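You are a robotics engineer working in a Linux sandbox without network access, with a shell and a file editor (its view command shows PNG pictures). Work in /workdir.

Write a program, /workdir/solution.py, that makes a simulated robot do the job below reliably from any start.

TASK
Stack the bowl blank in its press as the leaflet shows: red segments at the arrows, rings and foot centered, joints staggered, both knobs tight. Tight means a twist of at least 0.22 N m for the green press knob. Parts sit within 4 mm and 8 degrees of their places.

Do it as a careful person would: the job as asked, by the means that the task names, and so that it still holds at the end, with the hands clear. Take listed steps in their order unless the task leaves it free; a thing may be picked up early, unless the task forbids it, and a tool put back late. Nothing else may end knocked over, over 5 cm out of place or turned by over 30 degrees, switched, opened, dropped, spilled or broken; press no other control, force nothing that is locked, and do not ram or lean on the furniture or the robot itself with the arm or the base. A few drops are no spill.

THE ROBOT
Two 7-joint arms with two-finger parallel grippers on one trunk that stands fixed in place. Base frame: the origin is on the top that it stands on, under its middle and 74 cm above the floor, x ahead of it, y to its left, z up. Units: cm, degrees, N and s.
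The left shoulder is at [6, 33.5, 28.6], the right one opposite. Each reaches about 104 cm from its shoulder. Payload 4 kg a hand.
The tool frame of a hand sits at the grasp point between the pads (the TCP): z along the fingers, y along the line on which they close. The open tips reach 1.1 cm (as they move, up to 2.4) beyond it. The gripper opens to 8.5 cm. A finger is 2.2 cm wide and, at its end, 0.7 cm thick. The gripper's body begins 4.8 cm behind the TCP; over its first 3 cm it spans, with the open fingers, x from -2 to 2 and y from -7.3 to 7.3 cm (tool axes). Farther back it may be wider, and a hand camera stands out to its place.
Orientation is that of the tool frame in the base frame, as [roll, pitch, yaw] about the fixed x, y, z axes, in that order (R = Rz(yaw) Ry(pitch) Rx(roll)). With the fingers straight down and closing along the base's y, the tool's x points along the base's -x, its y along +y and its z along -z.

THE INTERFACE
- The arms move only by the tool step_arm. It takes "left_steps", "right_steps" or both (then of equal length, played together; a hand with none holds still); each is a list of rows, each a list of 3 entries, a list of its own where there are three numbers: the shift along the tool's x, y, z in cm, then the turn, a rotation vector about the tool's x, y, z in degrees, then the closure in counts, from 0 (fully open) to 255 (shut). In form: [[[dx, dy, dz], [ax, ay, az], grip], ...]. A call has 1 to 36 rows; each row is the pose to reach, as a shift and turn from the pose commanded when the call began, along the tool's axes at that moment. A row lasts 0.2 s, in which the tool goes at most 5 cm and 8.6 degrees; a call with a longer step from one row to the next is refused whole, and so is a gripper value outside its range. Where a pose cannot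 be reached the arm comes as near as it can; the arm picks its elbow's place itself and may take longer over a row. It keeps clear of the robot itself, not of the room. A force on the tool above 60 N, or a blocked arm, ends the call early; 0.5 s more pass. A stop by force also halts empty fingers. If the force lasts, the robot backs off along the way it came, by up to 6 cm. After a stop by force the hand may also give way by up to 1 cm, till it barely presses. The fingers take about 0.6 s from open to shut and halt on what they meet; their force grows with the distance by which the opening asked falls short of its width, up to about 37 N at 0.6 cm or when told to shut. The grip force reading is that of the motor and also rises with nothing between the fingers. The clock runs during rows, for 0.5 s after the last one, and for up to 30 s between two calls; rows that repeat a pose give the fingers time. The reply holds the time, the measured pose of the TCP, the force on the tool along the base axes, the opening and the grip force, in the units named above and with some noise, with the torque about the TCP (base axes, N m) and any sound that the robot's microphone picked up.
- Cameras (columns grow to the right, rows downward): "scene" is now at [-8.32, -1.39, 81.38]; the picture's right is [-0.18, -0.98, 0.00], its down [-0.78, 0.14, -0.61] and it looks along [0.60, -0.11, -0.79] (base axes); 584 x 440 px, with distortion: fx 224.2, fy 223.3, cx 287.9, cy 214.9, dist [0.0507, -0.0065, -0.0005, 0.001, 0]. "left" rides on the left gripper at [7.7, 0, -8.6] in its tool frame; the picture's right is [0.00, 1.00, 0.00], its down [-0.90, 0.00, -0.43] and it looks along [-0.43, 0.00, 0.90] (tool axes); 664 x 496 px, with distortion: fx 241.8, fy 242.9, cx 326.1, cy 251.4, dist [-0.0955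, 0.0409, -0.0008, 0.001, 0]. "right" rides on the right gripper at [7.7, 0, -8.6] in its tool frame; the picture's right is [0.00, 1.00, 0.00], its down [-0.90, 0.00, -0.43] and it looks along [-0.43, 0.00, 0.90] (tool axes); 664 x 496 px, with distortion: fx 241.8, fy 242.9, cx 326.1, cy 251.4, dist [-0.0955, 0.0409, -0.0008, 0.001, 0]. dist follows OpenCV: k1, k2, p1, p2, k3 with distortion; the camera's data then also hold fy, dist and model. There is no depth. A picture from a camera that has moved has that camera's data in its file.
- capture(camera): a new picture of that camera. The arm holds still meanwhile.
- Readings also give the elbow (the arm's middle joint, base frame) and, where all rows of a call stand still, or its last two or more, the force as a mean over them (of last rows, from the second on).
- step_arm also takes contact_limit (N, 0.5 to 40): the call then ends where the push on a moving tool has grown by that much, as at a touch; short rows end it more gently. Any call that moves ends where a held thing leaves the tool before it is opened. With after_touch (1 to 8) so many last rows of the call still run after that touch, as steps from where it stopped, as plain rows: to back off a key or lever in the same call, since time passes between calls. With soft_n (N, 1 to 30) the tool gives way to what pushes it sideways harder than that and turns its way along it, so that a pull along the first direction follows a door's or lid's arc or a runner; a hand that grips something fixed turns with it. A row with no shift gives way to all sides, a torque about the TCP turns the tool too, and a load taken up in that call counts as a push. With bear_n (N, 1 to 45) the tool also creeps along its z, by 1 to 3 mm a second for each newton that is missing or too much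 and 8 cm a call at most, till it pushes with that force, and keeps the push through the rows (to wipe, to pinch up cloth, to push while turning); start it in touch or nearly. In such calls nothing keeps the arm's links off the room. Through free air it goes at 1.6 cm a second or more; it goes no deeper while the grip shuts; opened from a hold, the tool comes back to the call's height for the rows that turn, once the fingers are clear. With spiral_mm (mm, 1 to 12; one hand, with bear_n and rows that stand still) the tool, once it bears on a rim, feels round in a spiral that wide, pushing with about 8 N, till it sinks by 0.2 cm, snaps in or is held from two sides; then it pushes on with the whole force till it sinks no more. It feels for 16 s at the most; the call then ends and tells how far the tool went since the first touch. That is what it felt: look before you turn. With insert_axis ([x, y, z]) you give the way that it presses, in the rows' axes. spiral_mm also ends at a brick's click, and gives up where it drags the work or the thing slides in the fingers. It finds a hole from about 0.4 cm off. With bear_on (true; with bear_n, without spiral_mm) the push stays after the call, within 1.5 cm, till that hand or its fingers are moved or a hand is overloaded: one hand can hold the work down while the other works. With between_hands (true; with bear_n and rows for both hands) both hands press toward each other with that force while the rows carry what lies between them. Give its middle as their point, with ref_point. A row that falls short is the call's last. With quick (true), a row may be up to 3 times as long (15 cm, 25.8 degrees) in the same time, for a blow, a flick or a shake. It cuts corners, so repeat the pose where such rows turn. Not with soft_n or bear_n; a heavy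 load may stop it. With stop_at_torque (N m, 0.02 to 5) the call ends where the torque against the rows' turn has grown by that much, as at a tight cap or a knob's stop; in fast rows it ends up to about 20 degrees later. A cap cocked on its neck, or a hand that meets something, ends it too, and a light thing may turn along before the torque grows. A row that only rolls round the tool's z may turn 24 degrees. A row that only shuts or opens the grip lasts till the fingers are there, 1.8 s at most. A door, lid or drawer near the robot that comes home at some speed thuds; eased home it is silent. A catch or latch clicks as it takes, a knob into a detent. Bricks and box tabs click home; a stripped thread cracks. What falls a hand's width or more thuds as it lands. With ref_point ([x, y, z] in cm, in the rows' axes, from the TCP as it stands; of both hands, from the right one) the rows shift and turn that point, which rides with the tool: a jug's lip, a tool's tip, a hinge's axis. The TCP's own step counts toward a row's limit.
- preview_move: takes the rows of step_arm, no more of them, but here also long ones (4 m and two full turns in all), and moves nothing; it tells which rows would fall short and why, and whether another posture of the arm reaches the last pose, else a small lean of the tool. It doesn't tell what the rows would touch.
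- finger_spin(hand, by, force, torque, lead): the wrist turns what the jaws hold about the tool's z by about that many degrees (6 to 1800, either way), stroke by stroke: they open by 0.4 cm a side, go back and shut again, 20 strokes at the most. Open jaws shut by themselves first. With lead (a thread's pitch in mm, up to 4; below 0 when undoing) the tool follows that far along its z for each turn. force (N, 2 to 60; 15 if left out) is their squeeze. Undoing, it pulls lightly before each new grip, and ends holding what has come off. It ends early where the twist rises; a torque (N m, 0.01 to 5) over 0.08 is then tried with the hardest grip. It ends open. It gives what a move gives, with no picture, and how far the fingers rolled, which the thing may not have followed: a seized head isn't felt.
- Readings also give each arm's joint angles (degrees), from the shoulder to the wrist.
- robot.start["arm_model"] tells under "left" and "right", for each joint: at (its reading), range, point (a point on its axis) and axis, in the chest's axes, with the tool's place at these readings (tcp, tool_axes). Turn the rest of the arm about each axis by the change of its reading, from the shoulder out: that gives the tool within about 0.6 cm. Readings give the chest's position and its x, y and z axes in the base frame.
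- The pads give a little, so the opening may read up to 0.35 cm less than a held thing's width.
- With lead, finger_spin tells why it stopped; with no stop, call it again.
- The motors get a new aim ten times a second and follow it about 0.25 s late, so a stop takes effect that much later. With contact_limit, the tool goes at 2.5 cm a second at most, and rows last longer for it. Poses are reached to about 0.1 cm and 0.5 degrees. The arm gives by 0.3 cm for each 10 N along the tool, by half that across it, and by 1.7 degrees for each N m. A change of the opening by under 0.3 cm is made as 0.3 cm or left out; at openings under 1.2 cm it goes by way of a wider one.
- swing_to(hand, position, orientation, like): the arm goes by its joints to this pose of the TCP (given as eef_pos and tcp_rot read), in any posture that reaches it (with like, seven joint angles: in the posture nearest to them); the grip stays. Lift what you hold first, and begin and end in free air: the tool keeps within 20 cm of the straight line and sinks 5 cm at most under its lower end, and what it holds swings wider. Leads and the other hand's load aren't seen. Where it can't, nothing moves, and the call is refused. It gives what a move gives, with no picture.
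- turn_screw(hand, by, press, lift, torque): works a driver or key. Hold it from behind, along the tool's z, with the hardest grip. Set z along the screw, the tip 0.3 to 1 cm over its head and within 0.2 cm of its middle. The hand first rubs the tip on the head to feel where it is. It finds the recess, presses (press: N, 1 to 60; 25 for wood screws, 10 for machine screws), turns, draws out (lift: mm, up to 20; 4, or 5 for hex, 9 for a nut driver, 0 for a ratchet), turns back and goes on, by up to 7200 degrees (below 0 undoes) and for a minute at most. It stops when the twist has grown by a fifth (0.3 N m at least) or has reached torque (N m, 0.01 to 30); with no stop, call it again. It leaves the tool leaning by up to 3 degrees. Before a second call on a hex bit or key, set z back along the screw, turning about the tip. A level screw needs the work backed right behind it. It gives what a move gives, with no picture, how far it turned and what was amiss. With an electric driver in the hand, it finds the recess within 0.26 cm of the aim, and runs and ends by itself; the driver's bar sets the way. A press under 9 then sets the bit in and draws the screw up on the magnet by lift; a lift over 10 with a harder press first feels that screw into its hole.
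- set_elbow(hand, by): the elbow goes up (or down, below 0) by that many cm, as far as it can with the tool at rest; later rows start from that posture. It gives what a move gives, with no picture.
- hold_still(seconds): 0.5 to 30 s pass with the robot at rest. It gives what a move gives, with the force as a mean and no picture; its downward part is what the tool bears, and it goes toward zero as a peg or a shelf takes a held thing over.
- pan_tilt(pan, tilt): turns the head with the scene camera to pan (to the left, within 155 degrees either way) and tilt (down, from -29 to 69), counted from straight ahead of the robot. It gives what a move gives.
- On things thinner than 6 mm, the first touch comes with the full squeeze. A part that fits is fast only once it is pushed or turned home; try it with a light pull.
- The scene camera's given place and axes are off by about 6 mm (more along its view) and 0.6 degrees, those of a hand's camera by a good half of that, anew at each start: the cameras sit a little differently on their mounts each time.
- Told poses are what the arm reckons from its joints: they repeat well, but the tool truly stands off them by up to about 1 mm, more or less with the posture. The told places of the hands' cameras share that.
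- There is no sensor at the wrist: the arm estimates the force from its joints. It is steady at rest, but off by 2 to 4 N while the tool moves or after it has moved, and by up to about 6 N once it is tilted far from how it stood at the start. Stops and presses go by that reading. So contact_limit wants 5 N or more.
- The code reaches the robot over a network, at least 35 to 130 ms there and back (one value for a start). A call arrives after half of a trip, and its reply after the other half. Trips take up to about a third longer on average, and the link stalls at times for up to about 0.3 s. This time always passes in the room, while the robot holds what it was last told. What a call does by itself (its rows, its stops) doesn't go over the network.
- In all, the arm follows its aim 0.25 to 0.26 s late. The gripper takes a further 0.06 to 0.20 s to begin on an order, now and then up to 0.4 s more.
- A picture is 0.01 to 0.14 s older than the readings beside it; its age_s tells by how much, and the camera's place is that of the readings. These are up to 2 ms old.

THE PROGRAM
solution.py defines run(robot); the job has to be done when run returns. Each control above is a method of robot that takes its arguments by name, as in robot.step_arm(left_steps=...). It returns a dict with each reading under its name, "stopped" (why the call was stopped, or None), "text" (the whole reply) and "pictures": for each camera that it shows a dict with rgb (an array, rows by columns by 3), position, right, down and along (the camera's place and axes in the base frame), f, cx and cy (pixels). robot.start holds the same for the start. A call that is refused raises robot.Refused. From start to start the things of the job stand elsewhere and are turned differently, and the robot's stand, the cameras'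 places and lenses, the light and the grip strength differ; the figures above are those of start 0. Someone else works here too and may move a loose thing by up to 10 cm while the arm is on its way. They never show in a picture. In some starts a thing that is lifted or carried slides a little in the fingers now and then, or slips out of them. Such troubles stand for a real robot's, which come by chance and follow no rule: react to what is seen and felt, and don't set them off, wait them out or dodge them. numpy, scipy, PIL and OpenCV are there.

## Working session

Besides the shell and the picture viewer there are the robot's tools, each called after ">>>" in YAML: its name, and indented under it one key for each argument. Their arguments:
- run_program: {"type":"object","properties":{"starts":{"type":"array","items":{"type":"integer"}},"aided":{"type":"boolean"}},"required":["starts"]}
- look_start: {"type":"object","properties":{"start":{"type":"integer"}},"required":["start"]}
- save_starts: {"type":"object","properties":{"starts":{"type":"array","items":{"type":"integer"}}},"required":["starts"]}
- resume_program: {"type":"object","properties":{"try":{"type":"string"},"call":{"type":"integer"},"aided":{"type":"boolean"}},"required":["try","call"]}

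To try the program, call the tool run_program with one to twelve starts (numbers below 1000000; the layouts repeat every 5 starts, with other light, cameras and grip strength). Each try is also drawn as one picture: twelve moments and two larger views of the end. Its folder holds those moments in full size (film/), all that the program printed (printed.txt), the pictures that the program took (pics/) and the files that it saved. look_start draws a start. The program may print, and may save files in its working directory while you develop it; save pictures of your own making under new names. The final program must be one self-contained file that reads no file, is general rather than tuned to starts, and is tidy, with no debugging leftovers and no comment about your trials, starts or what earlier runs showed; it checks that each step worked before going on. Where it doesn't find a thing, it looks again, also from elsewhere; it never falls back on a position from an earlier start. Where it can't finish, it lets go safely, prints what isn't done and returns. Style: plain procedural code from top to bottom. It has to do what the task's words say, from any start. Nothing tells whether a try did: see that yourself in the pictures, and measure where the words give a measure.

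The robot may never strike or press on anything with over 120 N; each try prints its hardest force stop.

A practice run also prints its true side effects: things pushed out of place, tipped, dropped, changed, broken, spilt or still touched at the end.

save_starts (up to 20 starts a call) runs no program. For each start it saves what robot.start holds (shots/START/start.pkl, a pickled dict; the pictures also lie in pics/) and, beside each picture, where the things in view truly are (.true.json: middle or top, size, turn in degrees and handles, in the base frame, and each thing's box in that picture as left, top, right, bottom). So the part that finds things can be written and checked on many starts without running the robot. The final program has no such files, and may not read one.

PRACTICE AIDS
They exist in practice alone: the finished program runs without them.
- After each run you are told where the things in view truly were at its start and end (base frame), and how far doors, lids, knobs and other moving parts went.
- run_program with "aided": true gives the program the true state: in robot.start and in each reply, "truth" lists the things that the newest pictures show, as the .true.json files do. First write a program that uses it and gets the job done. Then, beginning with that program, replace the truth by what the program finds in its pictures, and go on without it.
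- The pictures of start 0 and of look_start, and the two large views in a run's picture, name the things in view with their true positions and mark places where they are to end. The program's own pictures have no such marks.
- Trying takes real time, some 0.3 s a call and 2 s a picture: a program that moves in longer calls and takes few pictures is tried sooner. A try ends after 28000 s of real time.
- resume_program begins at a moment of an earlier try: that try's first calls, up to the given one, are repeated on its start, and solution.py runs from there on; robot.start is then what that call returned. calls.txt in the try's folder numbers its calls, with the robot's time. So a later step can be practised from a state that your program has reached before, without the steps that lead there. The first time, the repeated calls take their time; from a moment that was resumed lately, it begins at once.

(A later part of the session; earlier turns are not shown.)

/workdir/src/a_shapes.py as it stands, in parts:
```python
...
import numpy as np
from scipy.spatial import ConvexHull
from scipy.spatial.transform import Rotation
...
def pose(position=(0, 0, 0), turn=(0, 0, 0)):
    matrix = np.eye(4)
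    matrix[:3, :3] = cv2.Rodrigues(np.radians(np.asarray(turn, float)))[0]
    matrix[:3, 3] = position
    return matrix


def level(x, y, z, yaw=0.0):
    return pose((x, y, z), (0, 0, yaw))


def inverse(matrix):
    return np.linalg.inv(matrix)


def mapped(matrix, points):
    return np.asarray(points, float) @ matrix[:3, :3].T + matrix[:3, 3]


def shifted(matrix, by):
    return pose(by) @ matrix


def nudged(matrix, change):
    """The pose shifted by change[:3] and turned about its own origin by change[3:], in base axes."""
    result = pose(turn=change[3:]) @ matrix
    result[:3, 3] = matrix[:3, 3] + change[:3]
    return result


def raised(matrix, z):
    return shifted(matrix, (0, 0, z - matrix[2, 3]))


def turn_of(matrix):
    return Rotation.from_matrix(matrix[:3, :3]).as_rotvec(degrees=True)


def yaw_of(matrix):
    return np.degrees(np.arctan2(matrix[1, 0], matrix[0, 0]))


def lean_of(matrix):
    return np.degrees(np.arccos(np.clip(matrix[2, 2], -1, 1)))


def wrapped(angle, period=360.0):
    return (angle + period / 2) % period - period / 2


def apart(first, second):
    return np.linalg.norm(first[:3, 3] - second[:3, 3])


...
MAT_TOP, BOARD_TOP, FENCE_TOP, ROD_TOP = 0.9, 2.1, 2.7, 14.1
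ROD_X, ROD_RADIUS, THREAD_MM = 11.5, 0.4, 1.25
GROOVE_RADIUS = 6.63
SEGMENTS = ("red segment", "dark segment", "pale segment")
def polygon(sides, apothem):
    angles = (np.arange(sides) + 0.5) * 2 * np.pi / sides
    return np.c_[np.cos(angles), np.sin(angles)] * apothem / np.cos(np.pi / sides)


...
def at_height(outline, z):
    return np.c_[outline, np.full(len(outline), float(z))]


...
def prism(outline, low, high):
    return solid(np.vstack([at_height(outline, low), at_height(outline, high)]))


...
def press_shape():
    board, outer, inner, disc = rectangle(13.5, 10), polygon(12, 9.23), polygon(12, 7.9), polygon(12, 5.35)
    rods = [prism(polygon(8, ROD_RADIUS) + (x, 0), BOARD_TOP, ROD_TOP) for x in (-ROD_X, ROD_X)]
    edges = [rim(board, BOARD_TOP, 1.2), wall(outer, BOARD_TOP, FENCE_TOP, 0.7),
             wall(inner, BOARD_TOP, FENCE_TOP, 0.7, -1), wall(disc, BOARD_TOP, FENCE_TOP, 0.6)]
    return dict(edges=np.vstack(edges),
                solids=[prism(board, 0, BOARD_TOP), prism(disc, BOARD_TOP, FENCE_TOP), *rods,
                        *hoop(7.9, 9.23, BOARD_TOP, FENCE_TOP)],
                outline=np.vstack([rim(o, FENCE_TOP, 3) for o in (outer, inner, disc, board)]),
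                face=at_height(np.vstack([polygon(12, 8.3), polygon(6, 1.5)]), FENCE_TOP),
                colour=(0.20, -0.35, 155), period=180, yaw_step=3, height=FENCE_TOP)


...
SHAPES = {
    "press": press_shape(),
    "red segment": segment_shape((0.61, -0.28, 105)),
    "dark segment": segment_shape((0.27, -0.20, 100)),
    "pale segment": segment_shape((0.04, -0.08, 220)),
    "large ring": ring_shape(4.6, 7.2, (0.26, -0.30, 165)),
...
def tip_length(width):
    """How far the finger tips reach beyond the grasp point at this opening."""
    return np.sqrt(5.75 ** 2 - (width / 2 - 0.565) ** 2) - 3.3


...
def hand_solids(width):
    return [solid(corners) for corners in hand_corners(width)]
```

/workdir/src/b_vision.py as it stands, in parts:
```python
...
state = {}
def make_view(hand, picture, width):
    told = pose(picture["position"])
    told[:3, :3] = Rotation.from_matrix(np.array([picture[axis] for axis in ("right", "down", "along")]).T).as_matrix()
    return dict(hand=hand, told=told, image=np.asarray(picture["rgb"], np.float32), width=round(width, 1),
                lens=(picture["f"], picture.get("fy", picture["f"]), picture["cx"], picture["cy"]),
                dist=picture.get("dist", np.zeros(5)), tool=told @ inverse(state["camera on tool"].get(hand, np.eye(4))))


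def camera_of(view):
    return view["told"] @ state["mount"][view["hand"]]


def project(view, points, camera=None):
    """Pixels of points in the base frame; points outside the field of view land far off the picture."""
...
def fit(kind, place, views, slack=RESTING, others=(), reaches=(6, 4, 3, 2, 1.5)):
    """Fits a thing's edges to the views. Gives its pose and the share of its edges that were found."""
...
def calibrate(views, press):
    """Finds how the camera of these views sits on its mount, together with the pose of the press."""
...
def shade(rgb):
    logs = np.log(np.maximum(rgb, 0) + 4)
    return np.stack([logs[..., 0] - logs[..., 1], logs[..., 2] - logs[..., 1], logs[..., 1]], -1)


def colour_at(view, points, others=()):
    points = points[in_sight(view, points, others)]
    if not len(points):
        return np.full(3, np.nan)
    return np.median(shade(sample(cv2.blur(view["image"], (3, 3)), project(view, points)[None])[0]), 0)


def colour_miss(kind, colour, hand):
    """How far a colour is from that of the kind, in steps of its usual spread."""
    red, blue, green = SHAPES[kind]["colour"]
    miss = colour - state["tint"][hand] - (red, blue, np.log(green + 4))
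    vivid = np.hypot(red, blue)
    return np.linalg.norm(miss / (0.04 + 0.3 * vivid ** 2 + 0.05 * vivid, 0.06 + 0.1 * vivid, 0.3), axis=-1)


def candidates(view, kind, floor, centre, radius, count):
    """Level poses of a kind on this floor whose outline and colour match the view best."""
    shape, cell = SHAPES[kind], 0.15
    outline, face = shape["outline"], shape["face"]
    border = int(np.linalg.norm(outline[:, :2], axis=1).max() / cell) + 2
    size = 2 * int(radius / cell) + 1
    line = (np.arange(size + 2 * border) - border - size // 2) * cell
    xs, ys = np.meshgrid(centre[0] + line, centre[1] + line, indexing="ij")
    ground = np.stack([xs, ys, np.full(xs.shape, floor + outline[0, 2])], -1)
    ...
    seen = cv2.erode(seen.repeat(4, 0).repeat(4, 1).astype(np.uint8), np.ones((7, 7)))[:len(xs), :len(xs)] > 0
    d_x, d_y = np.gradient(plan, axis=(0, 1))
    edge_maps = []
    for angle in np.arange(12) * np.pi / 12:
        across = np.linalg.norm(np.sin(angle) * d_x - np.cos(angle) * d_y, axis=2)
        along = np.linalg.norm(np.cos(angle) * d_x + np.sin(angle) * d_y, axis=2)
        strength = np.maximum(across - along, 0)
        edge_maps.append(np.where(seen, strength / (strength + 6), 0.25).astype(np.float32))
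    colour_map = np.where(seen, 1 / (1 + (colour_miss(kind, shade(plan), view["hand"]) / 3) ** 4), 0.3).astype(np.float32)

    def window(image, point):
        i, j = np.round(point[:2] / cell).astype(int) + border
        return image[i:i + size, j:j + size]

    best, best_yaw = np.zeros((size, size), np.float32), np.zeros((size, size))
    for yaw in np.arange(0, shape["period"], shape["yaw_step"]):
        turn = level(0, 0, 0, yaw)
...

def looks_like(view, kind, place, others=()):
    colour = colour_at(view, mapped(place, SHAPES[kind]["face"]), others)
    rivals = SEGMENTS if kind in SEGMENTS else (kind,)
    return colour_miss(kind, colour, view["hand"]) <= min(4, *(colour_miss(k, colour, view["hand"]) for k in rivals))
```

```bash
cd /workdir; python3 - <<'E'
s=open('src/b_vision.py').read()
old=s[s.index('def colour_miss'):s.index('def candidates')]
new='''def colour_miss(kind, colour):
    """How far a colour is from that of the kind, in steps of its usual spread. Glare bleaches it."""
    red, blue, green = SHAPES[kind]["colour"]
    brighter = colour[..., 2] - np.log(green + 4)
    fade, vivid = np.exp(-0.85 * np.maximum(brighter, 0)), np.hypot(red, blue)
    return np.sqrt(((colour[..., 0] - red * fade) / (0.035 + 0.09 * vivid)) ** 2
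                   + ((colour[..., 1] - blue * fade) / (0.05 + 0.1 * vivid)) ** 2 + (brighter / 0.3) ** 2)


'''
s=s.replace(old,new)
s=s.replace('''    colour_map = np.where(seen, 1 / (1 + (colour_miss(kind, shade(plan), view["hand"]) / 3) ** 4), 0.3).astype(np.float32)''',
'''    miss = colour_miss(kind, shade(plan) - state["tint"][view["hand"]])
    colour_map = np.where(seen, 1 / (1 + (miss / 3.5) ** 4), 0.3).astype(np.float32)''')
s=s.replace('''project(view, points)[None])[0]), 0)''','''project(view, points)[None])[0]), 0) - state["tint"][view["hand"]]''')
s=s[:s.index('def looks_like')].rstrip()+'\n'
open('src/b_vision.py','w').write(s)
s=open('src/a_shapes.py').read()
s=s.replace('from scipy.spatial import ConvexHull','from scipy.optimize import linear_sum_assignment\nfrom scipy.spatial import ConvexHull')
s=s.replace('''    return dict(edges=np.vstack(edges),
                solids=[prism(board''','''    shafts = [(x, 0, z) for x in (-ROD_X, ROD_X) for z in np.arange(ROD_TOP, BOARD_TOP, -0.5)]
    return dict(edges=np.vstack(edges), spikes=np.vstack([at_height(polygon(4, 0.3), 0) + point for point in shafts]),
                solids=[prism(board''')
open('src/a_shapes.py','w').write(s)
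E
cat > src/c_motion.py <<'E'


# ---------------------------------------------------------------- moving

HANDS = ("right", "left")
UPPER_ARM, FOREARM, WRIST_BACK = 42.0, 31.4, 30.9
TRAVEL_Z, WIDE = 20.0, 8.5


def call(control, **arguments):
    reply = getattr(state["robot"], control)(**arguments)
    state["readings"].update(reply)
    state["calls"] = state.get("calls", 0) + 1  #D
    return reply


def reading(hand, name):
    return np.array(state["readings"][f"{hand}_{name}"], float)


def measured(hand):
    tool = pose(reading(hand, "eef_pos"))
    tool[:3, :3] = Rotation.from_euler("xyz", reading(hand, "tcp_rot"), degrees=True).as_matrix()
    return tool


def look(hand):
    view = make_view(hand, call("capture", camera=hand)["pictures"][hand], float(reading(hand, "width")))
    state["views"] = state["views"][-7:] + [view]
    log("look", hand, state["calls"], view["width"])  #D
    return view


def pointing(position, yaw, tilt=0.0):
    """Fingers down with the camera's side toward yaw; tilt leans the wrist away from the camera."""
    return pose(position, (0, 0, yaw)) @ pose(turn=(0, -tilt, 0)) @ pose(turn=(180, 0, 0))


def heading(tool):
    return np.degrees(np.arctan2(tool[0, 1], -tool[1, 1]))


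def arm_line(hand, tool):
    """From the shoulder to the wrist."""
    return mapped(tool, (0, 0, -WRIST_BACK)) - state["shoulder"][hand]


def roll_change(hand, start, goal, turn):
    """About how far the wrist's last joint turns on the way."""
    before, after = (np.degrees(np.arctan2(*arm_line(hand, tool)[1::-1])) for tool in (start, goal))
    return (1 if hand == "right" else -1) * (turn - wrapped(after - before))


def between(start, goal, turn=None, stride=4.0, swing=8.4):
    """Poses along the straight way, turning by turn about the vertical (the short way if left out)."""
    turn = wrapped(heading(goal) - heading(start)) if turn is None else turn
    rest = turn_of(inverse(start) @ level(0, 0, 0, -turn) @ goal)
    count = int(np.ceil(max(apart(start, goal) / stride, (abs(turn) + np.linalg.norm(rest)) / swing, 1)))
    poses = []
    for share in np.arange(1, count + 1) / count:
        poses.append(level(0, 0, 0, share * turn) @ start @ pose(turn=share * rest))
        poses[-1][:3, 3] = start[:3, 3] + share * (goal[:3, 3] - start[:3, 3])
    return poses


def route(hand, start, goal, roll, height=TRAVEL_Z, **pace):
    """Up, across and down, turning where the arm is freest. Gives the poses and the wrist's roll after them."""
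    short = wrapped(heading(goal) - heading(start))
    turn = min((short, short - 360, short + 360), key=lambda t: abs(roll + roll_change(hand, start, goal, t)))
    height = max(height, start[2, 3], goal[2, 3])
    first, last = raised(start, height), raised(goal, height)
    early = np.argmin([abs(np.linalg.norm(tool[:2, 3] - state["shoulder"][hand][:2]) - 48) for tool in (first, last)]) == 0
    middle = shifted(last, first[:3, 3] - last[:3, 3]) if early else shifted(first, last[:3, 3] - first[:3, 3])
    poses = (between(start, first, 0, **pace) + between(first, middle, turn if early else 0, **pace)
             + between(middle, last, 0 if early else turn, **pace) + between(last, goal, 0, **pace))
    return poses, roll + roll_change(hand, start, goal, turn)


def rows_for(hand, poses):
    origin, counts = inverse(state["aim"][hand]), int(np.clip(round((8.48 - state["opening"][hand]) * 30), 0, 255))
    return {f"{hand}_steps": [[(origin @ tool)[:3, 3].tolist(), turn_of(origin @ tool).tolist(), counts] for tool in poses]}


def forget_aim(hand):
    state["aim"][hand], state["aim readings"][hand] = measured(hand), 1


def follow(hand, poses, touching=False, **options):
    """Runs the poses and keeps track of the pose last commanded. Tells whether the hand got there."""
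    while poses:
        turns = [np.linalg.norm(turn_of(inverse(state["aim"][hand]) @ tool)) for tool in poses[:36]]
        count = next((i for i, turn in enumerate(turns) if turn > 165), len(turns))
        reply = call("step_arm", **rows_for(hand, poses[:count]), **options)
        aim, poses = poses[count - 1], poses[count:]
        error = np.r_[measured(hand)[:3, 3] - aim[:3, 3], turn_of(measured(hand) @ inverse(aim))]
        log("  move", hand[0], aim[:3, 3], "h%.0f" % heading(aim), "err", error, "F", reading(hand, "contact_force"), "w", reading(hand, "width"), "j", reading(hand, "joint angles").round(), "el", reading(hand, "elbow")[2], options or "", reply["stopped"] or "", extra(reply))  #D
        if reply["stopped"] or not touching and (np.linalg.norm(error[:3]) > 0.4 or np.linalg.norm(error[3:]) > 2):
            forget_aim(hand)
            return False
        if not touching:
            state["aim readings"][hand] = min(state["aim readings"][hand] + 1, 8)
            aim = nudged(aim, error / state["aim readings"][hand])
        state["aim"][hand] = aim
    return True


def move(hand, goal, stride=4.0, **options):
    return follow(hand, between(state["aim"][hand], goal, stride=stride), **options)


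def set_opening(hand, width):
    state["opening"][hand] = width
    follow(hand, [state["aim"][hand]], touching=True)


def lift_elbow(hand):
    """Keeps the elbow high, clear of what stands on the bench."""
    line = arm_line(hand, state["aim"][hand])
    length = np.linalg.norm(line)
    bend = np.arccos(np.clip((length ** 2 + UPPER_ARM ** 2 - FOREARM ** 2) / (2 * length * UPPER_ARM), -1, 1))
    sag = state["shoulder"][hand][2] + UPPER_ARM * np.sin(bend + np.arcsin(line[2] / length)) - reading(hand, "elbow")[2]
    if sag > 5:
        reply = call("set_elbow", hand=hand, by=float(sag - 1))
        log("  elbow", hand, sag, reading(hand, "elbow"), measured(hand)[:3, 3] - state["aim"][hand][:3, 3], extra(reply))  #D
        state["aim readings"][hand] = 1


def in_reach(hand, goals):
    start, roll, poses = state["aim"][hand], reading(hand, "joint angles")[6], []
    for goal in goals:
        leg, roll = route(hand, start, goal, roll, stride=100, swing=90)
        start, poses = goal, poses + leg
    text = call("preview_move", **rows_for(hand, poses))["text"]
    if "fall short" in text: log("  preview", text[:300])  #D
    return "fall short" not in text


def park(hand):
    if hand not in state["parked"]:
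        shoulder = state["shoulder"][hand]
        outward = np.sign(shoulder[1])
        travel(hand, pointing((shoulder[0] + 43, shoulder[1] + 12 * outward, 32), 15 * outward))
        state["parked"].add(hand)


def make_room(hand):
    """Sends the other hand out of the way."""
    park(HANDS[1 - HANDS.index(hand)])
    state["parked"].discard(hand)


def travel(hand, goal, height=TRAVEL_Z):
    poses, _ = route(hand, state["aim"][hand], goal, reading(hand, "joint angles")[6], height)
    arrived = follow(hand, poses)
    if arrived:
        lift_elbow(hand)
    return arrived


def strain(hand, tool):
    """How awkward the pose is for this arm; 100 or more is out of its reach."""
    length = np.linalg.norm(arm_line(hand, tool))
    start = state["aim"][hand]
    roll = wrapped(reading(hand, "joint angles")[6] + roll_change(hand, start, tool, heading(tool) - heading(start)))
    return (100 * (not 25.3 < length < 71) + 0.5 * max(0, 30 - length) + 0.5 * max(0, length - 60)
            + 0.1 * max(0, abs(roll) - 145))


def crowding(tool, width, things):
    """How tight it is for the hand among the things; 100 or more means that it would touch one."""
    points = np.vstack([mapped(place, np.vstack([SHAPES[kind]["edges"][:, :3], SHAPES[kind]["face"],
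                                                 SHAPES[kind].get("spikes", np.zeros((0, 3)))]))
                        for kind, place in things])
    points = mapped(inverse(tool), points)
    points = np.vstack([points[np.linalg.norm(points, axis=1) < 20], (50, 50, 50)])
    gaps = [(points @ planes[:, :3].T + planes[:, 3]).max(1).min() for planes in hand_solids(round(width, 1))]
    return 100 * (min(gaps[:2]) < 0.1 or min(gaps[2:]) < 0.25) + 4 * max(0, 1.3 - min(gaps[2:]))
E
cat > src/d_find.py <<'E'


# ---------------------------------------------------------------- finding the things

GOOD_FIT = 0.72


def stacked():
    return [(kind, state["press"] @ place) for kind, place in state["stack"]]


def surroundings(without=None):
    loose = [(part["kind"], part["pose"]) for part in state["loose"] if part is not without]
    return [("press", state["press"])] + stacked() + loose


def overlapping(kind, place, other_kind, other_place):
    for (a, at), (b, bt) in (((kind, place), (other_kind, other_place)), ((other_kind, other_place), (kind, place))):
        core = np.vstack([SHAPES[a]["face"] * (1, 1, share) for share in (0.3, 0.8)])
        points = mapped(inverse(bt) @ at, core)
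        if any(((points @ planes[:, :3].T + planes[:, 3]).max(1) < 0).any() for planes in SHAPES[b]["solids"]):
            return True
    return False


def lookouts(hand, centre, spread):
    """Poses from which the hand's camera looks down on a spot, then on the ground round it."""
    shoulder = state["shoulder"][hand]
    for dx, dy in [(0, 0), *polygon(6, spread)]:
        offset = np.array(centre[:2]) + (dx, dy) - shoulder[:2]
        yaw = np.degrees(np.arctan2(offset[1], offset[0]))
        options = [pointing((*(shoulder[:2] + offset), TRAVEL_Z + 2), yaw + turn, 20) for turn in (0, 70, -70, 140, -140)]
        best = min(options, key=lambda tool: strain(hand, tool))
        if strain(hand, best) < 100:
            yield best


def views_round(centre, spread):
    """New views of a spot and its neighbourhood, with the hand that has it in easier reach first."""
    for hand in sorted(HANDS, key=lambda h: abs(np.linalg.norm(centre[:2] - state["shoulder"][h][:2]) - 42)):
        for tool in lookouts(hand, centre, spread):
            make_room(hand)
            if in_reach(hand, [tool]) and travel(hand, tool):
                yield look(hand)


def spot_in(view):
    """Where the view's middle meets the bench."""
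    camera = camera_of(view)
    return camera[:3, 3] + camera[:3, 2] * camera[2, 3] / max(-camera[2, 2], 0.5)


def find_press(views):
    slack = np.array([2, 2, 1, 1, 1, 20])
    for view in views:
        fits = [fit("press", guess, [view], slack) for guess in candidates(view, "press", 0, spot_in(view), 40, 4)]
        if fits and max(share for _, share in fits) > 0.8:
            found = max(fits, key=lambda f: f[1])[0]
            return level(*found[:2, 3], 0, yaw_of(found))
    return None


def calibrate_hand(hand):
    """Views the empty press from several sides to learn the camera's mount and its colour cast."""
    make_room(hand)
    centre, views = state["press"][:3, 3], []
    offset = centre - state["shoulder"][hand]
    bearing = np.degrees(np.arctan2(offset[1], offset[0]))
    order = np.sign(wrapped(heading(state["aim"][hand]) - bearing))
    for turn, tilt in ((110, 0), (40, 30), (-40, 0), (-110, 30)):
        if travel(hand, pointing((*centre[:2], TRAVEL_Z - 2), bearing + order * turn, tilt), TRAVEL_Z - 2):
            views.append(look(hand))
    for _ in range(2):
        press, share = calibrate(views, state["press"]) if len(views) > 2 else (None, 0)
        log("calibrated", hand, show(press), share, state["mount"][hand][:3, 3], turn_of(state["mount"][hand]))  #D
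        if share > 0.85:
            break
        state["mount"][hand] = np.eye(4)
        return False
    state["press"] = press
    red, blue, green = SHAPES["press"]["colour"]
    colours = [colour_at(view, mapped(press, SHAPES["press"]["face"])) for view in views]
    state["tint"][hand] = state["tint"][hand] + np.nanmedian(colours, 0) - (red, blue, np.log(green + 4))
    log("tint", state["tint"][hand])  #D
    return True


def arrow_angles(views):
    """The directions of the three arrows, in the frame of the press."""
    def redness(angle):
        points = mapped(state["press"] @ level(0, 0, FENCE_TOP, angle), [(3.1, 0.3, 0), (3.1, -0.3, 0), (3.8, 0, 0)])
        colours = np.array([colour_at(view, points) for view in views])
        return np.nanmean(colours[:, 0] + 0.5 * colours[:, 1])

    scores = np.array([redness(angle) for angle in range(0, 360, 30)])
    first = int(np.argmax(scores.reshape(3, 4).min(0)))
    log("arrows", scores, first * 30)  #D
    if scores[first::4].min() < np.median(scores) + 0.1:
        raise RuntimeError("the arrows of the press were not seen")
    return [30 * first + 120 * k for k in range(3)]


def note_colour(part, view):
    """Adds the view's evidence on which wood a segment is. Tells whether the colour suits the part."""
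    colour = colour_at(view, mapped(part["pose"], SHAPES[part["kind"]]["face"]), surroundings(part))
    if np.isnan(colour).any():
        return False
    if part["kind"] in SEGMENTS:
        part["misses"] = part.get("misses", 0) + np.array([colour_miss(kind, colour) for kind in SEGMENTS]) ** 2
        part["kind"] = SEGMENTS[int(np.argmin(part["misses"]))]
    return colour_miss(part["kind"], colour) < 4.5


def family(kind):
    return SEGMENTS if kind in SEGMENTS else (kind,)


def discover(view, kind, centre, radius, floors=(MAT_TOP,)):
    """Adds the parts of a kind that the view shows to the loose ones."""
    fits = [fit(kind, guess, [view], others=[("press", state["press"])] + stacked())
            for floor in floors for guess in candidates(view, kind, floor, centre, radius, 14 if kind in SEGMENTS else 4)]
    for place, share in sorted(fits, key=lambda f: -f[1]):
        if share < GOOD_FIT:
            break
        same = [part for part in state["loose"] if part["kind"] in family(kind) and apart(part["pose"], place) < 1]
        if same:
            note_colour(same[0], view)
            if share > same[0]["share"]:
                same[0].update(pose=place, share=share)
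        elif not any(overlapping(kind, place, *thing) for thing in surroundings()):
            part = dict(kind=kind, pose=place, share=share)
            state["loose"].append(part)
            if not note_colour(part, view):
                state["loose"].pop()
            else: log("found", part["kind"], show(place), "%.2f" % share)  #D


def loose(kind):
    return [part for part in state["loose"] if part["kind"] == kind]


def survey(kind, wanted, near=None):
    """Looks for parts of a kind until enough are known: in the latest views, then from other places."""
    for view in state["views"][::-1]:
        if len(loose(kind)) >= wanted:
            return
        discover(view, kind, spot_in(view), 40)
    if len(loose(kind)) >= wanted:
        return
    known = [part["pose"][:3, 3] for part in state["loose"] if part["kind"] in family(kind)]
    centre = near if near is not None else np.mean(known, 0) if known else state["press"][:3, 3]
    for view in views_round(centre, 18):
        discover(view, kind, spot_in(view), 35, (MAT_TOP, 0))
        if len(loose(kind)) >= wanted:
            return


def refit_press(view, held=()):
    """Updates the pose of the press from the view. Gives the pose as this very view has it."""
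    others = stacked() + list(held)
    press, share = fit("press", state["press"], [view], np.array([1, 1, 0.1, 0.3, 0.3, 5]), others)
    log("press", show(press), "%.2f" % share)  #D
    if share < 0.6:
        raise RuntimeError("the press is not where it was")
    state["press"] = level(*press[:2, 3], 0, yaw_of(press))
    return press
E
cat > src/e_task.py <<'E'


# ---------------------------------------------------------------- picking and placing

def grip_spec(kind):
    """Where a kind is held: the point on its top, the width there, how deep the tips go, the tilts to try."""
    if kind in SEGMENTS:
        return dict(point=(0, 0, 2.2), width=2.4, depth=1.3, sides=(90, -90), tilts=(30, 20, 10, 0, 40), turns=[0])
    return {
        "large ring": dict(point=(5.9, 0, 1.8), width=2.6, depth=1.4, sides=(90, -90), tilts=(10, 0), turns=range(0, 360, 30)),
        "small ring": dict(point=(4.5, 0, 1.8), width=3.0, depth=1.4, sides=(90, -90), tilts=(10, 0), turns=range(0, 360, 30)),
        "foot": dict(point=(0, 0, 2.8), width=4.4, depth=1.25, sides=(0,), tilts=(10, 0, 20), turns=range(0, 360, 30)),
        "bar": dict(point=(0, 0, 2.2), width=3.6, depth=1.7, sides=(0,), tilts=(25, 35, 15), turns=(0, 180)),
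        "knob": dict(point=(0, 0, 3.05), width=3.75, depth=1.4, sides=(0,), tilts=(0,), turns=range(0, 360, 60)),
    }[kind]


def grasp_on(kind, side, tilt):
    """The tool's pose in the frame of the part."""
    spec, lean = grip_spec(kind), np.radians(tilt)
    back = tip_length(spec["width"]) + (1.1 * np.sin(lean) - spec["depth"]) / np.cos(lean)
    return pointing(spec["point"], side, tilt) @ pose((0, 0, -back))


def ways(kind, place, things, play):
    """For each way to hold a part that sits at this place: the cost, and the best of its like-looking turns."""
    spec, result = grip_spec(kind), {}
    for side in spec["sides"]:
        for tilt in spec["tilts"]:
            tools = {turn: place @ level(0, 0, 0, turn) @ grasp_on(kind, side, tilt) for turn in spec["turns"]}
            tight = {turn: crowding(tool, spec["width"] + play, things) for turn, tool in tools.items()}
            for hand in HANDS:
                result[hand, side, tilt] = min(
                    (tight[turn] + strain(hand, tool) + 0.5 * strain(hand, raised(tool, TRAVEL_Z))
                     + 0.002 * abs(wrapped(heading(tool) - heading(state["aim"][hand]))), turn)
                    for turn, tool in tools.items())
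    return result


def plan(kind, seats):
    """Chooses a part, a seat, a hand and a grasp, leaving good choices for the other seats too."""
    parts, tilts = loose(kind), grip_spec(kind)["tilts"]
    picks = [ways(kind, part["pose"], surroundings(part), 1.4) for part in parts]
    puts = [ways(kind, state["press"] @ seat, surroundings(), 0.8) for seat in seats]
    options = [[sorted((pick[way][0] + put[way][0] + 0.5 * tilts.index(way[2]) + 2 * (way[0] in state["parked"]), way)
                       for way in pick) for put in puts] for pick in picks]
    pairs = zip(*linear_sum_assignment([[option[0][0] for option in row] for row in options]))
    for i, j in sorted(pairs, key=lambda pair: options[pair[0]][pair[1]][0][0]):
        for cost, way in options[i][j][:6]:
            hand, grasp = way[0], grasp_on(kind, *way[1:])
            place, seat = parts[i]["pose"] @ level(0, 0, 0, picks[i][way][1]), seats[j] @ level(0, 0, 0, puts[j][way][1])
            if cost < 100:
                make_room(hand)
                if in_reach(hand, [place @ grasp, state["press"] @ seat @ grasp]):
                    log("PLAN", kind, show(place), "seat", show(seat), way, "cost %.1f" % cost)  #D
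                    parts[i]["pose"] = place
                    return parts[i], j, seat, hand, grasp
    raise RuntimeError(f"no way was found to bring a {kind} to its place")


def drop_from(parts, part):
    parts[:] = [other for other in parts if other is not part]


def pick(hand, part, grasp):
    """Takes a loose part. Tells whether the hand now holds it."""
    kind = part["kind"]
    spec = grip_spec(kind)
    state["opening"][hand] = spec["width"] + 1.4
    if not travel(hand, shifted(part["pose"] @ grasp, (0, 0, spec["depth"] + 2.5))):
        return False
    view = look(hand)
    place, share = fit(kind, part["pose"], [view], others=surroundings(part), reaches=(10, 6, 4, 3, 2, 1.5))
    log("pick", kind, show(place), "%.2f" % share, "moved", place[:3, 3] - part["pose"][:3, 3])  #D
    if share < GOOD_FIT:
        drop_from(state["loose"], part)
        state["views"] = []
        return False
    part["pose"] = level(*place[:3, 3], yaw_of(place))
    if not note_colour(part, view) or part["kind"] != kind:
        return False
    goal = part["pose"] @ grasp
    follow(hand, between(state["aim"][hand], shifted(goal, (0, 0, spec["depth"] + 1))), touching=True)
    if not move(hand, goal, 0.5, contact_limit=10):
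        move(hand, shifted(state["aim"][hand], (0, 0, 4)))
        return False
    set_opening(hand, spec["width"] - 0.8)
    drop_from(state["loose"], part)
    if abs(reading(hand, "width") - spec["width"] + 0.1) > 0.45:
        set_opening(hand, spec["width"] + 1.4)
        move(hand, shifted(state["aim"][hand], (0, 0, 4)))
        state["views"] = []
        return False
    state["held"][hand] = inverse(grasp)
    return True


def sight_held(hand, kind):
    """Looks at the held part and the press. Gives the tool pose, as the robot reckons it, of a seat."""
    view = look(hand)
    part, share = fit(kind, view["tool"] @ state["held"][hand], [view], np.array([0.5, 0.5, 0.5, 5, 5, 5]),
                      reaches=(12, 8, 5, 3, 2, 1.5))
    change = inverse(view["tool"] @ state["held"][hand]) @ part
    log("held", kind, show(part), "%.2f" % share, "change", change[:3, 3], turn_of(change))  #D
    if share < 0.5:
        raise RuntimeError(f"the {kind} is not seen in the hand")
    state["held"][hand] = inverse(view["tool"]) @ part
    return refit_press(view, [(kind, part)]), view


def tool_for(hand, place):
    return place @ inverse(state["held"][hand])


def gap_above(hand, place):
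    return (measured(hand) @ state["held"][hand])[2, 3] - place[2, 3]


def lower(hand, place, start):
    """Lowers the held part from start cm above the place. Gives how far above it the part came to rest."""
    goal = tool_for(hand, place)
    move(hand, shifted(goal, (0, 0, start)), 0.6, touching=True)
    move(hand, shifted(goal, (0, 0, -0.12)), 0.15, touching=True, contact_limit=7)
    log("lowered: gap %.2f" % gap_above(hand, place))  #D
    return gap_above(hand, place)


def let_go(hand, width):
    set_opening(hand, width + 0.8)
    state["held"].pop(hand, None)
    move(hand, shifted(state["aim"][hand], (0, 0, 4)), 1.5)


def put_segment(hand, kind, seat, press):
    """Brings a held segment into the groove; between neighbours it comes in from outside, like a wedge."""
    wedged = kind == "pale segment"
    for radial, sideways in ((0, 0), (0.08, 0), (-0.08, 0), (0, 0.1), (0, -0.1), (0.16, 0), (-0.16, 0)):
        place = press @ seat @ pose((radial, sideways, 0))
        if wedged:
            outside = tool_for(hand, place @ pose((0.35, 0, 0)))
            move(hand, shifted(outside, (0, 0, 2.6)), touching=True)
            if not move(hand, shifted(outside, (0, 0, 0.9)), 0.3, touching=True, contact_limit=7):
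                continue
        if lower(hand, place, 0.9) < 0.25:
            return True
    return False


def put_flat(hand, kind, seat, press):
    return lower(hand, press @ seat, 0.4) < 0.25


def put_bar(hand, kind, seat, press):
    for along, across in ((0, 0), (0.12, 0), (-0.12, 0), (0, 0.12), (0, -0.12)):
        if lower(hand, press @ seat @ pose((along, across, 0)), ROD_TOP + 0.3 - seat[2, 3]) < 0.25:
            return True
    return False


def put_knob(hand, kind, seat, press):
    rod_tip = raised(press @ seat, ROD_TOP)
    move(hand, shifted(tool_for(hand, rod_tip), (0, 0, 0.3)))
    move(hand, shifted(tool_for(hand, rod_tip), (0, 0, -0.5)), 0.1, touching=True, contact_limit=5)
    log("knob touch", gap_above(hand, rod_tip))  #D
    for _ in range(3):
        reply = call("finger_spin", hand=hand, by=720, force=20, torque=0.05, lead=THREAD_MM)
        log(reply["text"])  #D
        forget_aim(hand)
        log("knob", gap_above(hand, rod_tip))  #D
        look(hand)
    return True


def hover_height(kind, seat):
    if kind in ("bar", "knob"):
        return ROD_TOP + 0.7 - seat[2, 3]
    return {"red segment": 1.3, "dark segment": 1.3, "pale segment": 2.8}.get(kind, 1.0)


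def install(kind, seats):
    """Brings one part of the kind to each of the seats, which are poses in the frame of the press."""
    seats, failures = list(seats), 0
    put = put_segment if kind in SEGMENTS else {"bar": put_bar, "knob": put_knob}.get(kind, put_flat)
    while seats:
        if failures > 6:
            raise RuntimeError(f"a {kind} could not be brought to its place")
        survey(kind, len(seats))
        if not loose(kind):
            raise RuntimeError(f"a {kind} was not found")
        part, index, seat, hand, grasp = plan(kind, seats)
        if not pick(hand, part, grasp):
            failures += 1
            continue
        above = raised(tool_for(hand, state["press"] @ seat), TRAVEL_Z + 1)
        if not travel(hand, above):
            raise RuntimeError("the hand did not get to the press")
        press, _ = sight_held(hand, kind)
        hover = shifted(tool_for(hand, press @ seat), (0, 0, hover_height(kind, seat)))
        follow(hand, between(state["aim"][hand], raised(hover, state["aim"][hand][2, 3]))
               + between(raised(hover, state["aim"][hand][2, 3]), hover, stride=3))
        press, _ = sight_held(hand, kind)
        if not put(hand, kind, seat, press):
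            raise RuntimeError(f"the {kind} does not go into its place")
        let_go(hand, grip_spec(kind)["width"])
        view = look(hand)
        press = refit_press(view, [(kind, press @ seat)])
        place, share = fit(kind, press @ seat, [view], np.array([0.5, 0.5, 0.3, 3, 3, 5]), [("press", press)] + stacked())
        error = inverse(press @ seat) @ place
        log("PLACED", kind, "%.2f" % share, "error", error[:3, 3], turn_of(error))  #D
        state["stack"].append((kind, seat))
        seats.pop(index)
        checkpoint()  #D


# ---------------------------------------------------------------- the job

def begin(robot):
    state.clear()
    state.update({"robot": robot, "readings": dict(robot.start), "views": [], "loose": [], "stack": [], "parked": set(),
                  "held": {}, "aim": {}, "aim readings": {}, "camera on tool": {}, "shoulder": {}, "mount": {},
                  "tint": {}, "opening": {}})
    for hand in HANDS:
        forget_aim(hand)
        picture = robot.start["pictures"][hand]
        state["shoulder"][hand] = reading("chest", "position") + robot.start["arm_model"][hand]["point"][1]
        state["camera on tool"][hand] = inverse(measured(hand)) @ make_view(hand, picture, WIDE)["told"]
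        state["mount"][hand], state["tint"][hand], state["opening"][hand] = np.eye(4), np.zeros(3), WIDE
        state["views"].append(make_view(hand, picture, WIDE))


def groove_seats(angles):
    return [level(0, 0, 0, angle) @ pose((GROOVE_RADIUS, 0, BOARD_TOP)) for angle in angles]


def run(robot):
    begin(robot)
    first_views = state["views"]
    state["press"] = find_press(first_views[::-1])
    for hand in ("left", "right"):
        if not calibrate_hand(hand):
            raise RuntimeError("the press could not be measured")
    arrows = np.array(arrow_angles(state["views"]))
    state["views"] = first_views + state["views"]
    for kind, count in (("knob", 2), ("foot", 1), ("large ring", 1), ("small ring", 1), ("bar", 1),
                        ("pale segment", 6), ("dark segment", 3), ("red segment", 3)):
        survey(kind, count)
    install("red segment", groove_seats(arrows))
    install("dark segment", groove_seats(arrows + 60))
    install("pale segment", groove_seats(np.r_[arrows + 30, arrows + 90]))
    install("large ring", [level(0, 0, 4.3, 15)])
    install("small ring", [level(0, 0, 6.1)])
    install("foot", [level(0, 0, 7.9)])
    install("bar", [level(0, 0, 10.7)])
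    install("knob", [level(x, 0, 12.9) for x in (-ROD_X, ROD_X)])
E
sed -i 's/reading("chest", "position")/np.array(robot.start["chest position"])/' src/e_task.py
cat > src/z_debug.py <<'E'


np.set_printoptions(suppress=True, precision=2, linewidth=250)
def log(*a):
    with open("log.txt", "a") as f: print("[%s %.0fs]" % (state.get("calls", 0), state["readings"].get("time", 0)), *a, file=f)
    if str(a[0])[:4] in ("PLAC", "NOTE"): print(*a)
def show(T): return None if T is None else '(%.2f %.2f %.2f | yaw %.1f lean %.1f)' % (*T[:3, 3], yaw_of(T), lean_of(T))
def extra(reply):
    return " | ".join(l for l in reply["text"].split("\n") if l and not l.startswith(("time", "left_", "right_", "chest", "head")) and "joints allow" not in l)
def checkpoint():
    import pickle
    pickle.dump({k: v for k, v in state.items() if k not in ("robot", "views", "readings")}, open("state_%03d.pkl" % state["calls"], "wb"))
E
cat > dev/build.py <<'E'
import glob,sys,re
final=len(sys.argv)>1 and sys.argv[1]=='final'
s=''.join(open(f).read() for f in sorted(glob.glob('/workdir/src/[a-e]_*.py')))
if final: s=''.join(l for l in s.splitlines(True) if not l.rstrip().endswith('#D'))
else: s+=open('/workdir/src/z_debug.py').read()
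for f in sys.argv[1:]:
    if f.endswith('.py'): s+='\n\n'+open(f).read()
compile(s,'solution.py','exec'); open('/workdir/solution.py','w').write(s); print(len(s.splitlines()),'lines')
E
python3 dev/build.py
```

```text
1035 lines
```

>>> run_program:
  starts: [0]

```text
start 0: the program crashed; ended at 106 s after 46 calls; force stops 0; side effects: bowl segment is still touched; picture: runs/007_start0/film.png
truly, at the start (base frame, cm): bowl press middle [41.1, 3.7, 7.1], turned 48.0 degrees; red segment middle [23.1, -25.6, 2.0], turned 135.0 degrees; pale segment middle [23.0, -35.0, 2.0], turned -42.0 degrees; dark segment middle [18.4, -20.9, 2.0], turned 139.0 degrees; pale segment middle [37.2, -20.8, 2.0], turned 138.0 degrees; red segment middle [27.9, -11.5, 2.0], turned 136.0 degrees; pale segment middle [27.8, -20.9, 2.0], turned -47.0 degrees; dark segment middle [27.7, -30.3, 2.0], turned 131.0 degrees; pale segment middle [13.6, -25.7, 2.0], turned -49.0 degrees; red segment middle [32.5, -25.5, 2.0], turned -47.0 degrees; pale segment middle [23.1, -16.2, 2.0], turned -44.0 degrees; dark segment middle [32.5, -16.1, 2.0], turned 138.0 degrees; pale segment middle [18.3, -30.3, 2.0], turned -41.0 degrees; large glued ring middle [67.0, 13.2, 1.8], turned 42.0 degrees; small glued ring middle [56.3, 25.3, 1.8], turned 52.0 degrees; bowl foot middle [20.2, -6.7, 2.3], turned 45.0 degrees
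truly, at the end (base frame, cm): bowl press middle [41.1, 3.7, 7.1], turned 48.0 degrees; red segment middle [23.1, -25.6, 2.0], turned 135.0 degrees; pale segment middle [23.0, -35.0, 2.0], turned -42.0 degrees; dark segment middle [18.4, -20.9, 2.0], turned 139.0 degrees; pale segment middle [37.2, -20.8, 2.0], turned 138.0 degrees; red segment middle [42.3, 10.4, 3.8], turned 78.0 degrees; pale segment middle [27.8, -20.9, 2.0], turned -47.0 degrees; dark segment middle [27.7, -30.3, 2.0], turned 131.0 degrees; pale segment middle [13.6, -25.7, 2.0], turned -49.0 degrees; red segment middle [32.5, -25.5, 2.0], turned -47.0 degrees; pale segment middle [23.1, -16.2, 2.0], turned -44.0 degrees; dark segment middle [32.5, -16.1, 2.0], turned 138.0 degrees; pale segment middle [18.3, -30.3, 2.0], turned -41.0 degrees; large glued ring middle [67.0, 13.2, 1.8], turned 42.0 degrees; small glued ring middle [56.3, 25.3, 1.8], turned 52.0 degrees; bowl foot middle [20.2, -6.7, 2.3], turned 45.0 degrees
Traceback (most recent call last):
  File "solution.py", line 1016, in run
    install("red segment", groove_seats(arrows))
    ~~~~~~~^^^^^^^^^^^^^^^^^^^^^^^^^^^^^^^^^^^^^
  File "solution.py", line 972, in install
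    raise RuntimeError(f"the {kind} does not go into its place")
RuntimeError: the red segment does not go into its place
```

```bash
cd /workdir; ls runs/007_start0 runs/007_start0/pics | head -40; cut -c1-260 runs/007_start0/log.txt
```

```text
runs/007_start0:
calls.txt
film
film.png
log.txt
pics
printed.txt
solution.py

runs/007_start0/pics:
000_left.json
000_left.png
000_right.json
000_right.png
000_scene.json
000_scene.png
005_left.json
005_left.png
008_left.json
008_left.png
010_left.json
010_left.png
013_left.json
013_left.png
018_right.json
018_right.png
020_right.json
020_right.png
023_right.json
023_right.png
027_right.json
027_right.png
034_left.json
034_left.png
040_left.json
040_left.png
042_left.json
042_left.png
[1 7s]   move r [ 48.77 -45.5   32.  ] h18 err [ 0.02  0.   -0.03  0.16  0.16 -0.2 ] F [ 0.1 -0.2  0.4] w 8.53 j [-30.  20. -20.  80.   7.  80.  28.] el 68.09   
[2 8s]   move r [ 48.77 -45.5   32.  ] h-15 err [-0.03  0.01 -0.02 -0.24 -0.14 -0.  ] F [-0.1 -0.4 -0.1] w 8.53 j [-25.  19. -13.  81.   4.  80.  -3.] el 68.29   
[3 11s]   move l [40.93  3.5  18.  ] h-151 err [-0.02 -0.   -0.03  0.22  0.01 -0.23] F [-1.9 -2.1 -2.7] w 8.53 j [ 19.  31. -32.  95.  19.  60.  94.] el 64.71   
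[4 11s] look left 4 8.5
[5 15s]   move l [40.93  3.5  18.  ] h-81 err [ 0.05  0.02  0.03  0.11 -0.07  0.02] F [-2.3 -2.5 -1.9] w 8.53 j [ -4.  24. -36. 117. -22.  26.  72.] el 67.09   
[6 15s] look left 6 8.5
[7 19s]   move l [40.93  3.5  18.  ] h-1 err [ 0.03  0.02  0.04 -0.4  -0.1  -0.03] F [-3.5 -2.9 -3.9] w 8.53 j [ 50.  27.  15.  96.  -8.  57. -32.] el 65.92   
[8 19s] look left 8 8.5
[9 23s]   move l [40.93  3.5  18.  ] h69 err [-0.   -0.   -0.07 -0.03  0.2   0.07] F [-2.4 -1.4 -1.4] w 8.53 j [  80.   44.   43.   84.   -1.   73. -112.] el 58.6   
[10 23s] look left 10 8.5
[10 23s] calibrated left (41.00 3.65 -0.02 | yaw 47.8 lean 0.0) 0.9768089053803339 [ 0.06  0.06 -0.27] [ 0.01  0.13 -0.29]
[10 23s] tint [-0.03 -0.02  0.12]
[11 29s]   move l [48.97 45.54 32.  ] h15 err [-0.1   0.01  0.    0.03 -0.1  -0.1 ] F [-1.8 -2.4 -0.6] w 8.53 j [ 12.  22.  42.  82. -14.  82.  15.] el 67.63   
[12 34s]   move r [41.    3.65 18.  ] h-63 err [-0.03  0.03 -0.01 -0.09 -0.04  0.08] F [0.  0.7 0.9] w 8.53 j [  37.   34.  -15.   85.   10.   62. -118.] el 63.5   
[13 34s] look right 13 8.5
[14 38s]   move r [41.    3.65 18.  ] h7 err [-0.05 -0.05  0.02  0.17  0.02  0.08] F [0.1 0.2 2.3] w 8.53 j [ 48.  26. -16. 109.  53.  40. -96.] el 66.61   
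[15 38s] look right 15 8.5
[16 42s]   move r [41.    3.65 18.  ] h87 err [-0.04 -0.04  0.01 -0.01 -0.1   0.08] F [-0.5 -0.4  1.8] w 8.53 j [ 17.  44. -53.  84.  36.  70.  12.] el 59.3   
[17 42s] look right 17 8.5
[18 46s]   move r [41.    3.65 18.  ] h157 err [ 0.    0.   -0.02  0.12  0.06 -0.07] F [ 1.  -1.  -0.3] w 8.53 j [  3.  67. -78.  70.  34.  86.  88.] el 45.4   
[19 48s]   elbow right 12.697970000926745 [ 36.4 -24.9  56.5] [-0.05  0.02 -0.02] 
[20 48s] look right 20 8.5
[20 48s] calibrated right (41.03 3.69 -0.03 | yaw 47.9 lean 0.0) 0.9750231267345051 [ 0.14  0.19 -0.58] [ 0.26  0.08 -0.17]
[20 48s] tint [-0.03 -0.02  0.07]
[20 48s] arrows [0.03 0.87 0.04 0.04 0.05 0.94 0.03 0.02 0.02 0.74 0.02 0.02] 30
[20 48s] found knob (13.24 -13.69 0.90 | yaw 44.9 lean 0.0) 0.93
[20 48s] found knob (7.72 -19.22 0.90 | yaw 45.8 lean 0.0) 0.80
[20 48s] found foot (20.09 -6.81 0.89 | yaw -4.3 lean 0.1) 0.97
[20 48s] found large ring (66.96 13.37 0.96 | yaw 11.7 lean 0.3) 1.00
[20 48s] found small ring (56.22 25.35 0.94 | yaw -8.4 lean 0.1) 0.98
[20 48s] found bar (72.52 28.14 0.89 | yaw 131.9 lean 0.1) 0.81
[20 48s] found pale segment (23.11 -16.27 0.92 | yaw -43.3 lean 0.0) 0.96
[20 48s] found pale segment (27.82 -20.90 0.92 | yaw -46.6 lean 0.0) 0.94
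[20 48s] found pale segment (37.20 -20.77 0.90 | yaw 138.3 lean 0.0) 0.94
[20 48s] found pale segment (22.85 -35.20 0.89 | yaw -42.2 lean 0.0) 0.88
[20 48s] found pale segment (13.43 -25.81 0.93 | yaw -48.6 lean 0.1) 0.92
[20 48s] found pale segment (18.09 -30.58 0.92 | yaw -40.1 lean 0.1) 0.86
[20 48s] found red segment (23.06 -25.70 0.88 | yaw 135.9 lean 0.0) 0.98
[20 48s] found dark segment (32.53 -16.18 0.88 | yaw 138.8 lean 0.0) 0.96
[20 48s] found dark segment (18.41 -21.07 0.88 | yaw 140.2 lean 0.0) 0.92
[20 48s] found dark segment (17.06 9.25 0.92 | yaw 125.4 lean 0.0) 0.76
[20 48s] found red segment (27.86 -11.54 0.90 | yaw 137.3 lean 0.0) 1.00
[20 48s] found red segment (32.48 -25.62 0.87 | yaw -46.3 lean 0.0) 0.97
[21 70s]   move r [41.    3.65 32.  ] h-8 err [-0.06  0.05  0.01  0.08 -0.16  0.16] F [ 0.  -0.9 -1.3] w 8.53 j [ 48.  27.   3.  69.  -0.  83. -54.] el 66.19   
[22 73s]   move r [ 48.77 -45.5   32.  ] h-15 err [-0.04 -0.09  0.01  0.03  0.1  -0.1 ] F [-0.8  1.2 -0.1] w 8.53 j [-2. 19. 21. 82. -7. 81.  8.] el 68.18   
[23 73s] PLAN red segment (27.86 -11.54 0.90 | yaw 137.3 lean 0.0) seat (5.74 3.31 2.10 | yaw 30.0 lean 0.0) ('left', -90, 20) cost 2.6
[24 80s]   move l [ 27.52 -11.89   8.24] h47 err [ 0.07 -0.02 -0.01  0.09 -0.08  0.02] F [-1.  -1.9 -1.8] w 3.84 j [  90.   48.   27.   84.   -3.   60. -115.] el 56.19   
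[25 80s] look left 25 3.8
[25 80s] pick red segment (27.74 -11.49 0.90 | yaw 136.4 lean 0.0) 1.00 moved [-0.12  0.04 -0.  ]
[26 81s]   move l [ 27.4  -11.85   6.74] h46 err [ 0.09 -0.02 -0.   -0.06 -0.07  0.36] F [-2.  -1.9 -1.8] w 3.84 j [  90.   50.   27.   85.   -3.   58. -115.] el 55.61   
[27 83s]   move l [ 27.4  -11.85   4.44] h46 err [ 0.06  0.01 -0.03  0.07 -0.07  0.39] F [-1.3 -1.5 -3.1] w 3.84 j [  90.   52.   26.   86.   -4.   55. -116.] el 54.38 {'contact_limit': 10}  
[28 85s]   move l [ 27.41 -11.85   4.44] h46 err [ 0.02 -0.05 -0.02 -0.01  0.01  0.04] F [-0.8 -1.2 -2.5] w 2.4 j [  90.   52.   26.   86.   -3.   55. -115.] el 54.38   
[29 89s]   move l [41.93 10.28 21.  ] h-12 err [ 0.02 -0.01 -0.01 -0.2  -0.06 -0.01] F [-2.3 -2.2 -4.1] w 2.4 j [ 54.  11.  18. 118.   8.  33. -31.] el 69.81   
[30 89s] look left 30 2.4
[30 89s] held red segment (42.53 10.11 18.12 | yaw 77.9 lean 3.7) 0.95 change [-0.13 -0.16  0.66] [ 3.68 -0.47 -0.11]
[30 89s] press (41.00 3.64 -0.03 | yaw 47.8 lean 0.1) 0.95
[31 91s]   move l [41.63 10.44  6.21] h-12 err [-0.01  0.05  0.06 -0.12  0.15  0.15] F [-2.6 -3.6 -0.2] w 2.4 j [ 55.  32.  21. 133.  12.  -4. -40.] el 64.32   
[32 91s] look left 32 2.4
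[32 91s] held red segment (42.30 10.24 3.40 | yaw 78.2 lean 0.6) 0.85 change [-0.02  0.03 -0.04] [ 0.32 -0.15  0.29]
[32 91s] press (40.96 3.60 0.02 | yaw 47.8 lean 0.1) 0.92
[33 92s]   move l [41.6  10.44  5.88] h-12 err [-0.02  0.03  0.39  0.49  0.04 -0.05] F [-3.8  0.9  9.3] w 2.4 j [ 56.  32.  22. 133.  12.  -5. -40.] el 64.19   
[34 94s]   move l [41.6  10.44  4.86] h-12 err [ 0.04 -0.04  1.22  0.09 -0.08 -0.21] F [-2.8 -1.3 -1.2] w 2.4 j [ 56.  32.  22. 133.  12.  -6. -40.] el 64.09 {'contact_limit': 7} stopped in row 5 (left hand): the force on the tool changed by as much as was ask
[34 94s] lowered: gap 1.10
[35 94s]   move l [41.61 10.52  5.88] h-12 err [ 0.01 -0.11  0.2   0.05 -0.27  0.19] F [-1.4 -1.1  3.7] w 2.4 j [ 56.  32.  22. 134.  12.  -6. -40.] el 63.99   
[36 96s]   move l [41.61 10.52  4.86] h-12 err [-0.08 -0.09  1.25 -0.04 -0.25  0.05] F [-2.8 -3.1 -0.1] w 2.4 j [ 56.  32.  22. 134.  12.  -6. -40.] el 64.1 {'contact_limit': 7} stopped in row 4 (left hand): the force on the tool changed by as much as was aske
[36 96s] lowered: gap 1.13
[37 96s]   move l [41.58 10.36  5.88] h-12 err [ 0.07  0.21  0.21  0.09 -0.08  0.29] F [-3.   0.   3.4] w 2.4 j [ 56.  32.  22. 133.  12.  -6. -40.] el 64.08   
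[38 98s]   move l [41.58 10.36  4.86] h-12 err [ 0.06  0.2   1.23  0.16 -0.19  0.43] F [-3.  -0.9 -1.2] w 2.4 j [ 56.  32.  22. 133.  12.  -6. -40.] el 63.99 {'contact_limit': 7} stopped in row 3 (left hand): the force on the tool changed by as much as was ask
[38 98s] lowered: gap 1.11
[39 98s]   move l [41.5  10.46  5.88] h-12 err [ 0.11 -0.08  0.21 -0.2   0.29 -0.07] F [0.  0.  1.4] w 2.4 j [ 55.  32.  20. 133.  12.  -6. -40.] el 64.19   
[40 100s]   move l [41.5  10.46  4.86] h-12 err [ 0.03 -0.09  1.23 -0.27  0.41 -0.11] F [-2.5 -2.5  0.4] w 2.4 j [ 55.  32.  20. 133.  12.  -5. -39.] el 64.19 {'contact_limit': 7} stopped in row 4 (left hand): the force on the tool changed by as much as was as
[40 100s] lowered: gap 1.10
[41 100s]   move l [41.69 10.42  5.88] h-12 err [-0.07 -0.06  0.17  0.18  0.31 -0.21] F [-3.7 -2.6  3.6] w 2.4 j [ 55.  32.  21. 133.  12.  -5. -39.] el 64.1   
[42 102s]   move l [41.69 10.42  4.86] h-12 err [-0.08 -0.05  1.19  0.26  0.29 -0.07] F [-2.8 -1.5 -0.8] w 2.4 j [ 55.  32.  21. 133.  12.  -5. -39.] el 64.1 {'contact_limit': 7} stopped in row 4 (left hand): the force on the tool changed by as much as was ask
[42 102s] lowered: gap 1.06
[43 103s]   move l [41.63 10.6   5.88] h-12 err [-0.   -0.15  0.22 -0.58 -0.14 -0.3 ] F [-5.5 -3.9  2.5] w 2.4 j [ 55.  32.  21. 134.  12.  -7. -39.] el 64.1   
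[44 104s]   move l [41.63 10.6   4.86] h-12 err [-0.   -0.13  1.25 -0.67 -0.12 -0.34] F [-3.5 -3.9 -2.1] w 2.4 j [ 54.  32.  21. 134.  12.  -7. -39.] el 64.22 {'contact_limit': 7} stopped in row 3 (left hand): the force on the tool changed by as much as was as
[44 104s] lowered: gap 1.13
[45 105s]   move l [41.56 10.29  5.88] h-12 err [ 0.14  0.28  0.23  0.45 -0.15  0.55] F [-1.9  1.1  3.9] w 2.4 j [ 57.  32.  22. 133.  11.  -5. -39.] el 64.0   
[46 106s]   move l [41.56 10.29  4.86] h-12 err [ 0.11  0.23  1.24  0.39 -0.45  0.65] F [-1.5 -0.4  0.8] w 2.4 j [ 57.  32.  23. 133.  11.  -6. -39.] el 63.9 {'contact_limit': 7} stopped in row 3 (left hand): the force on the tool changed by as much as was ask
[46 106s] lowered: gap 1.12
```

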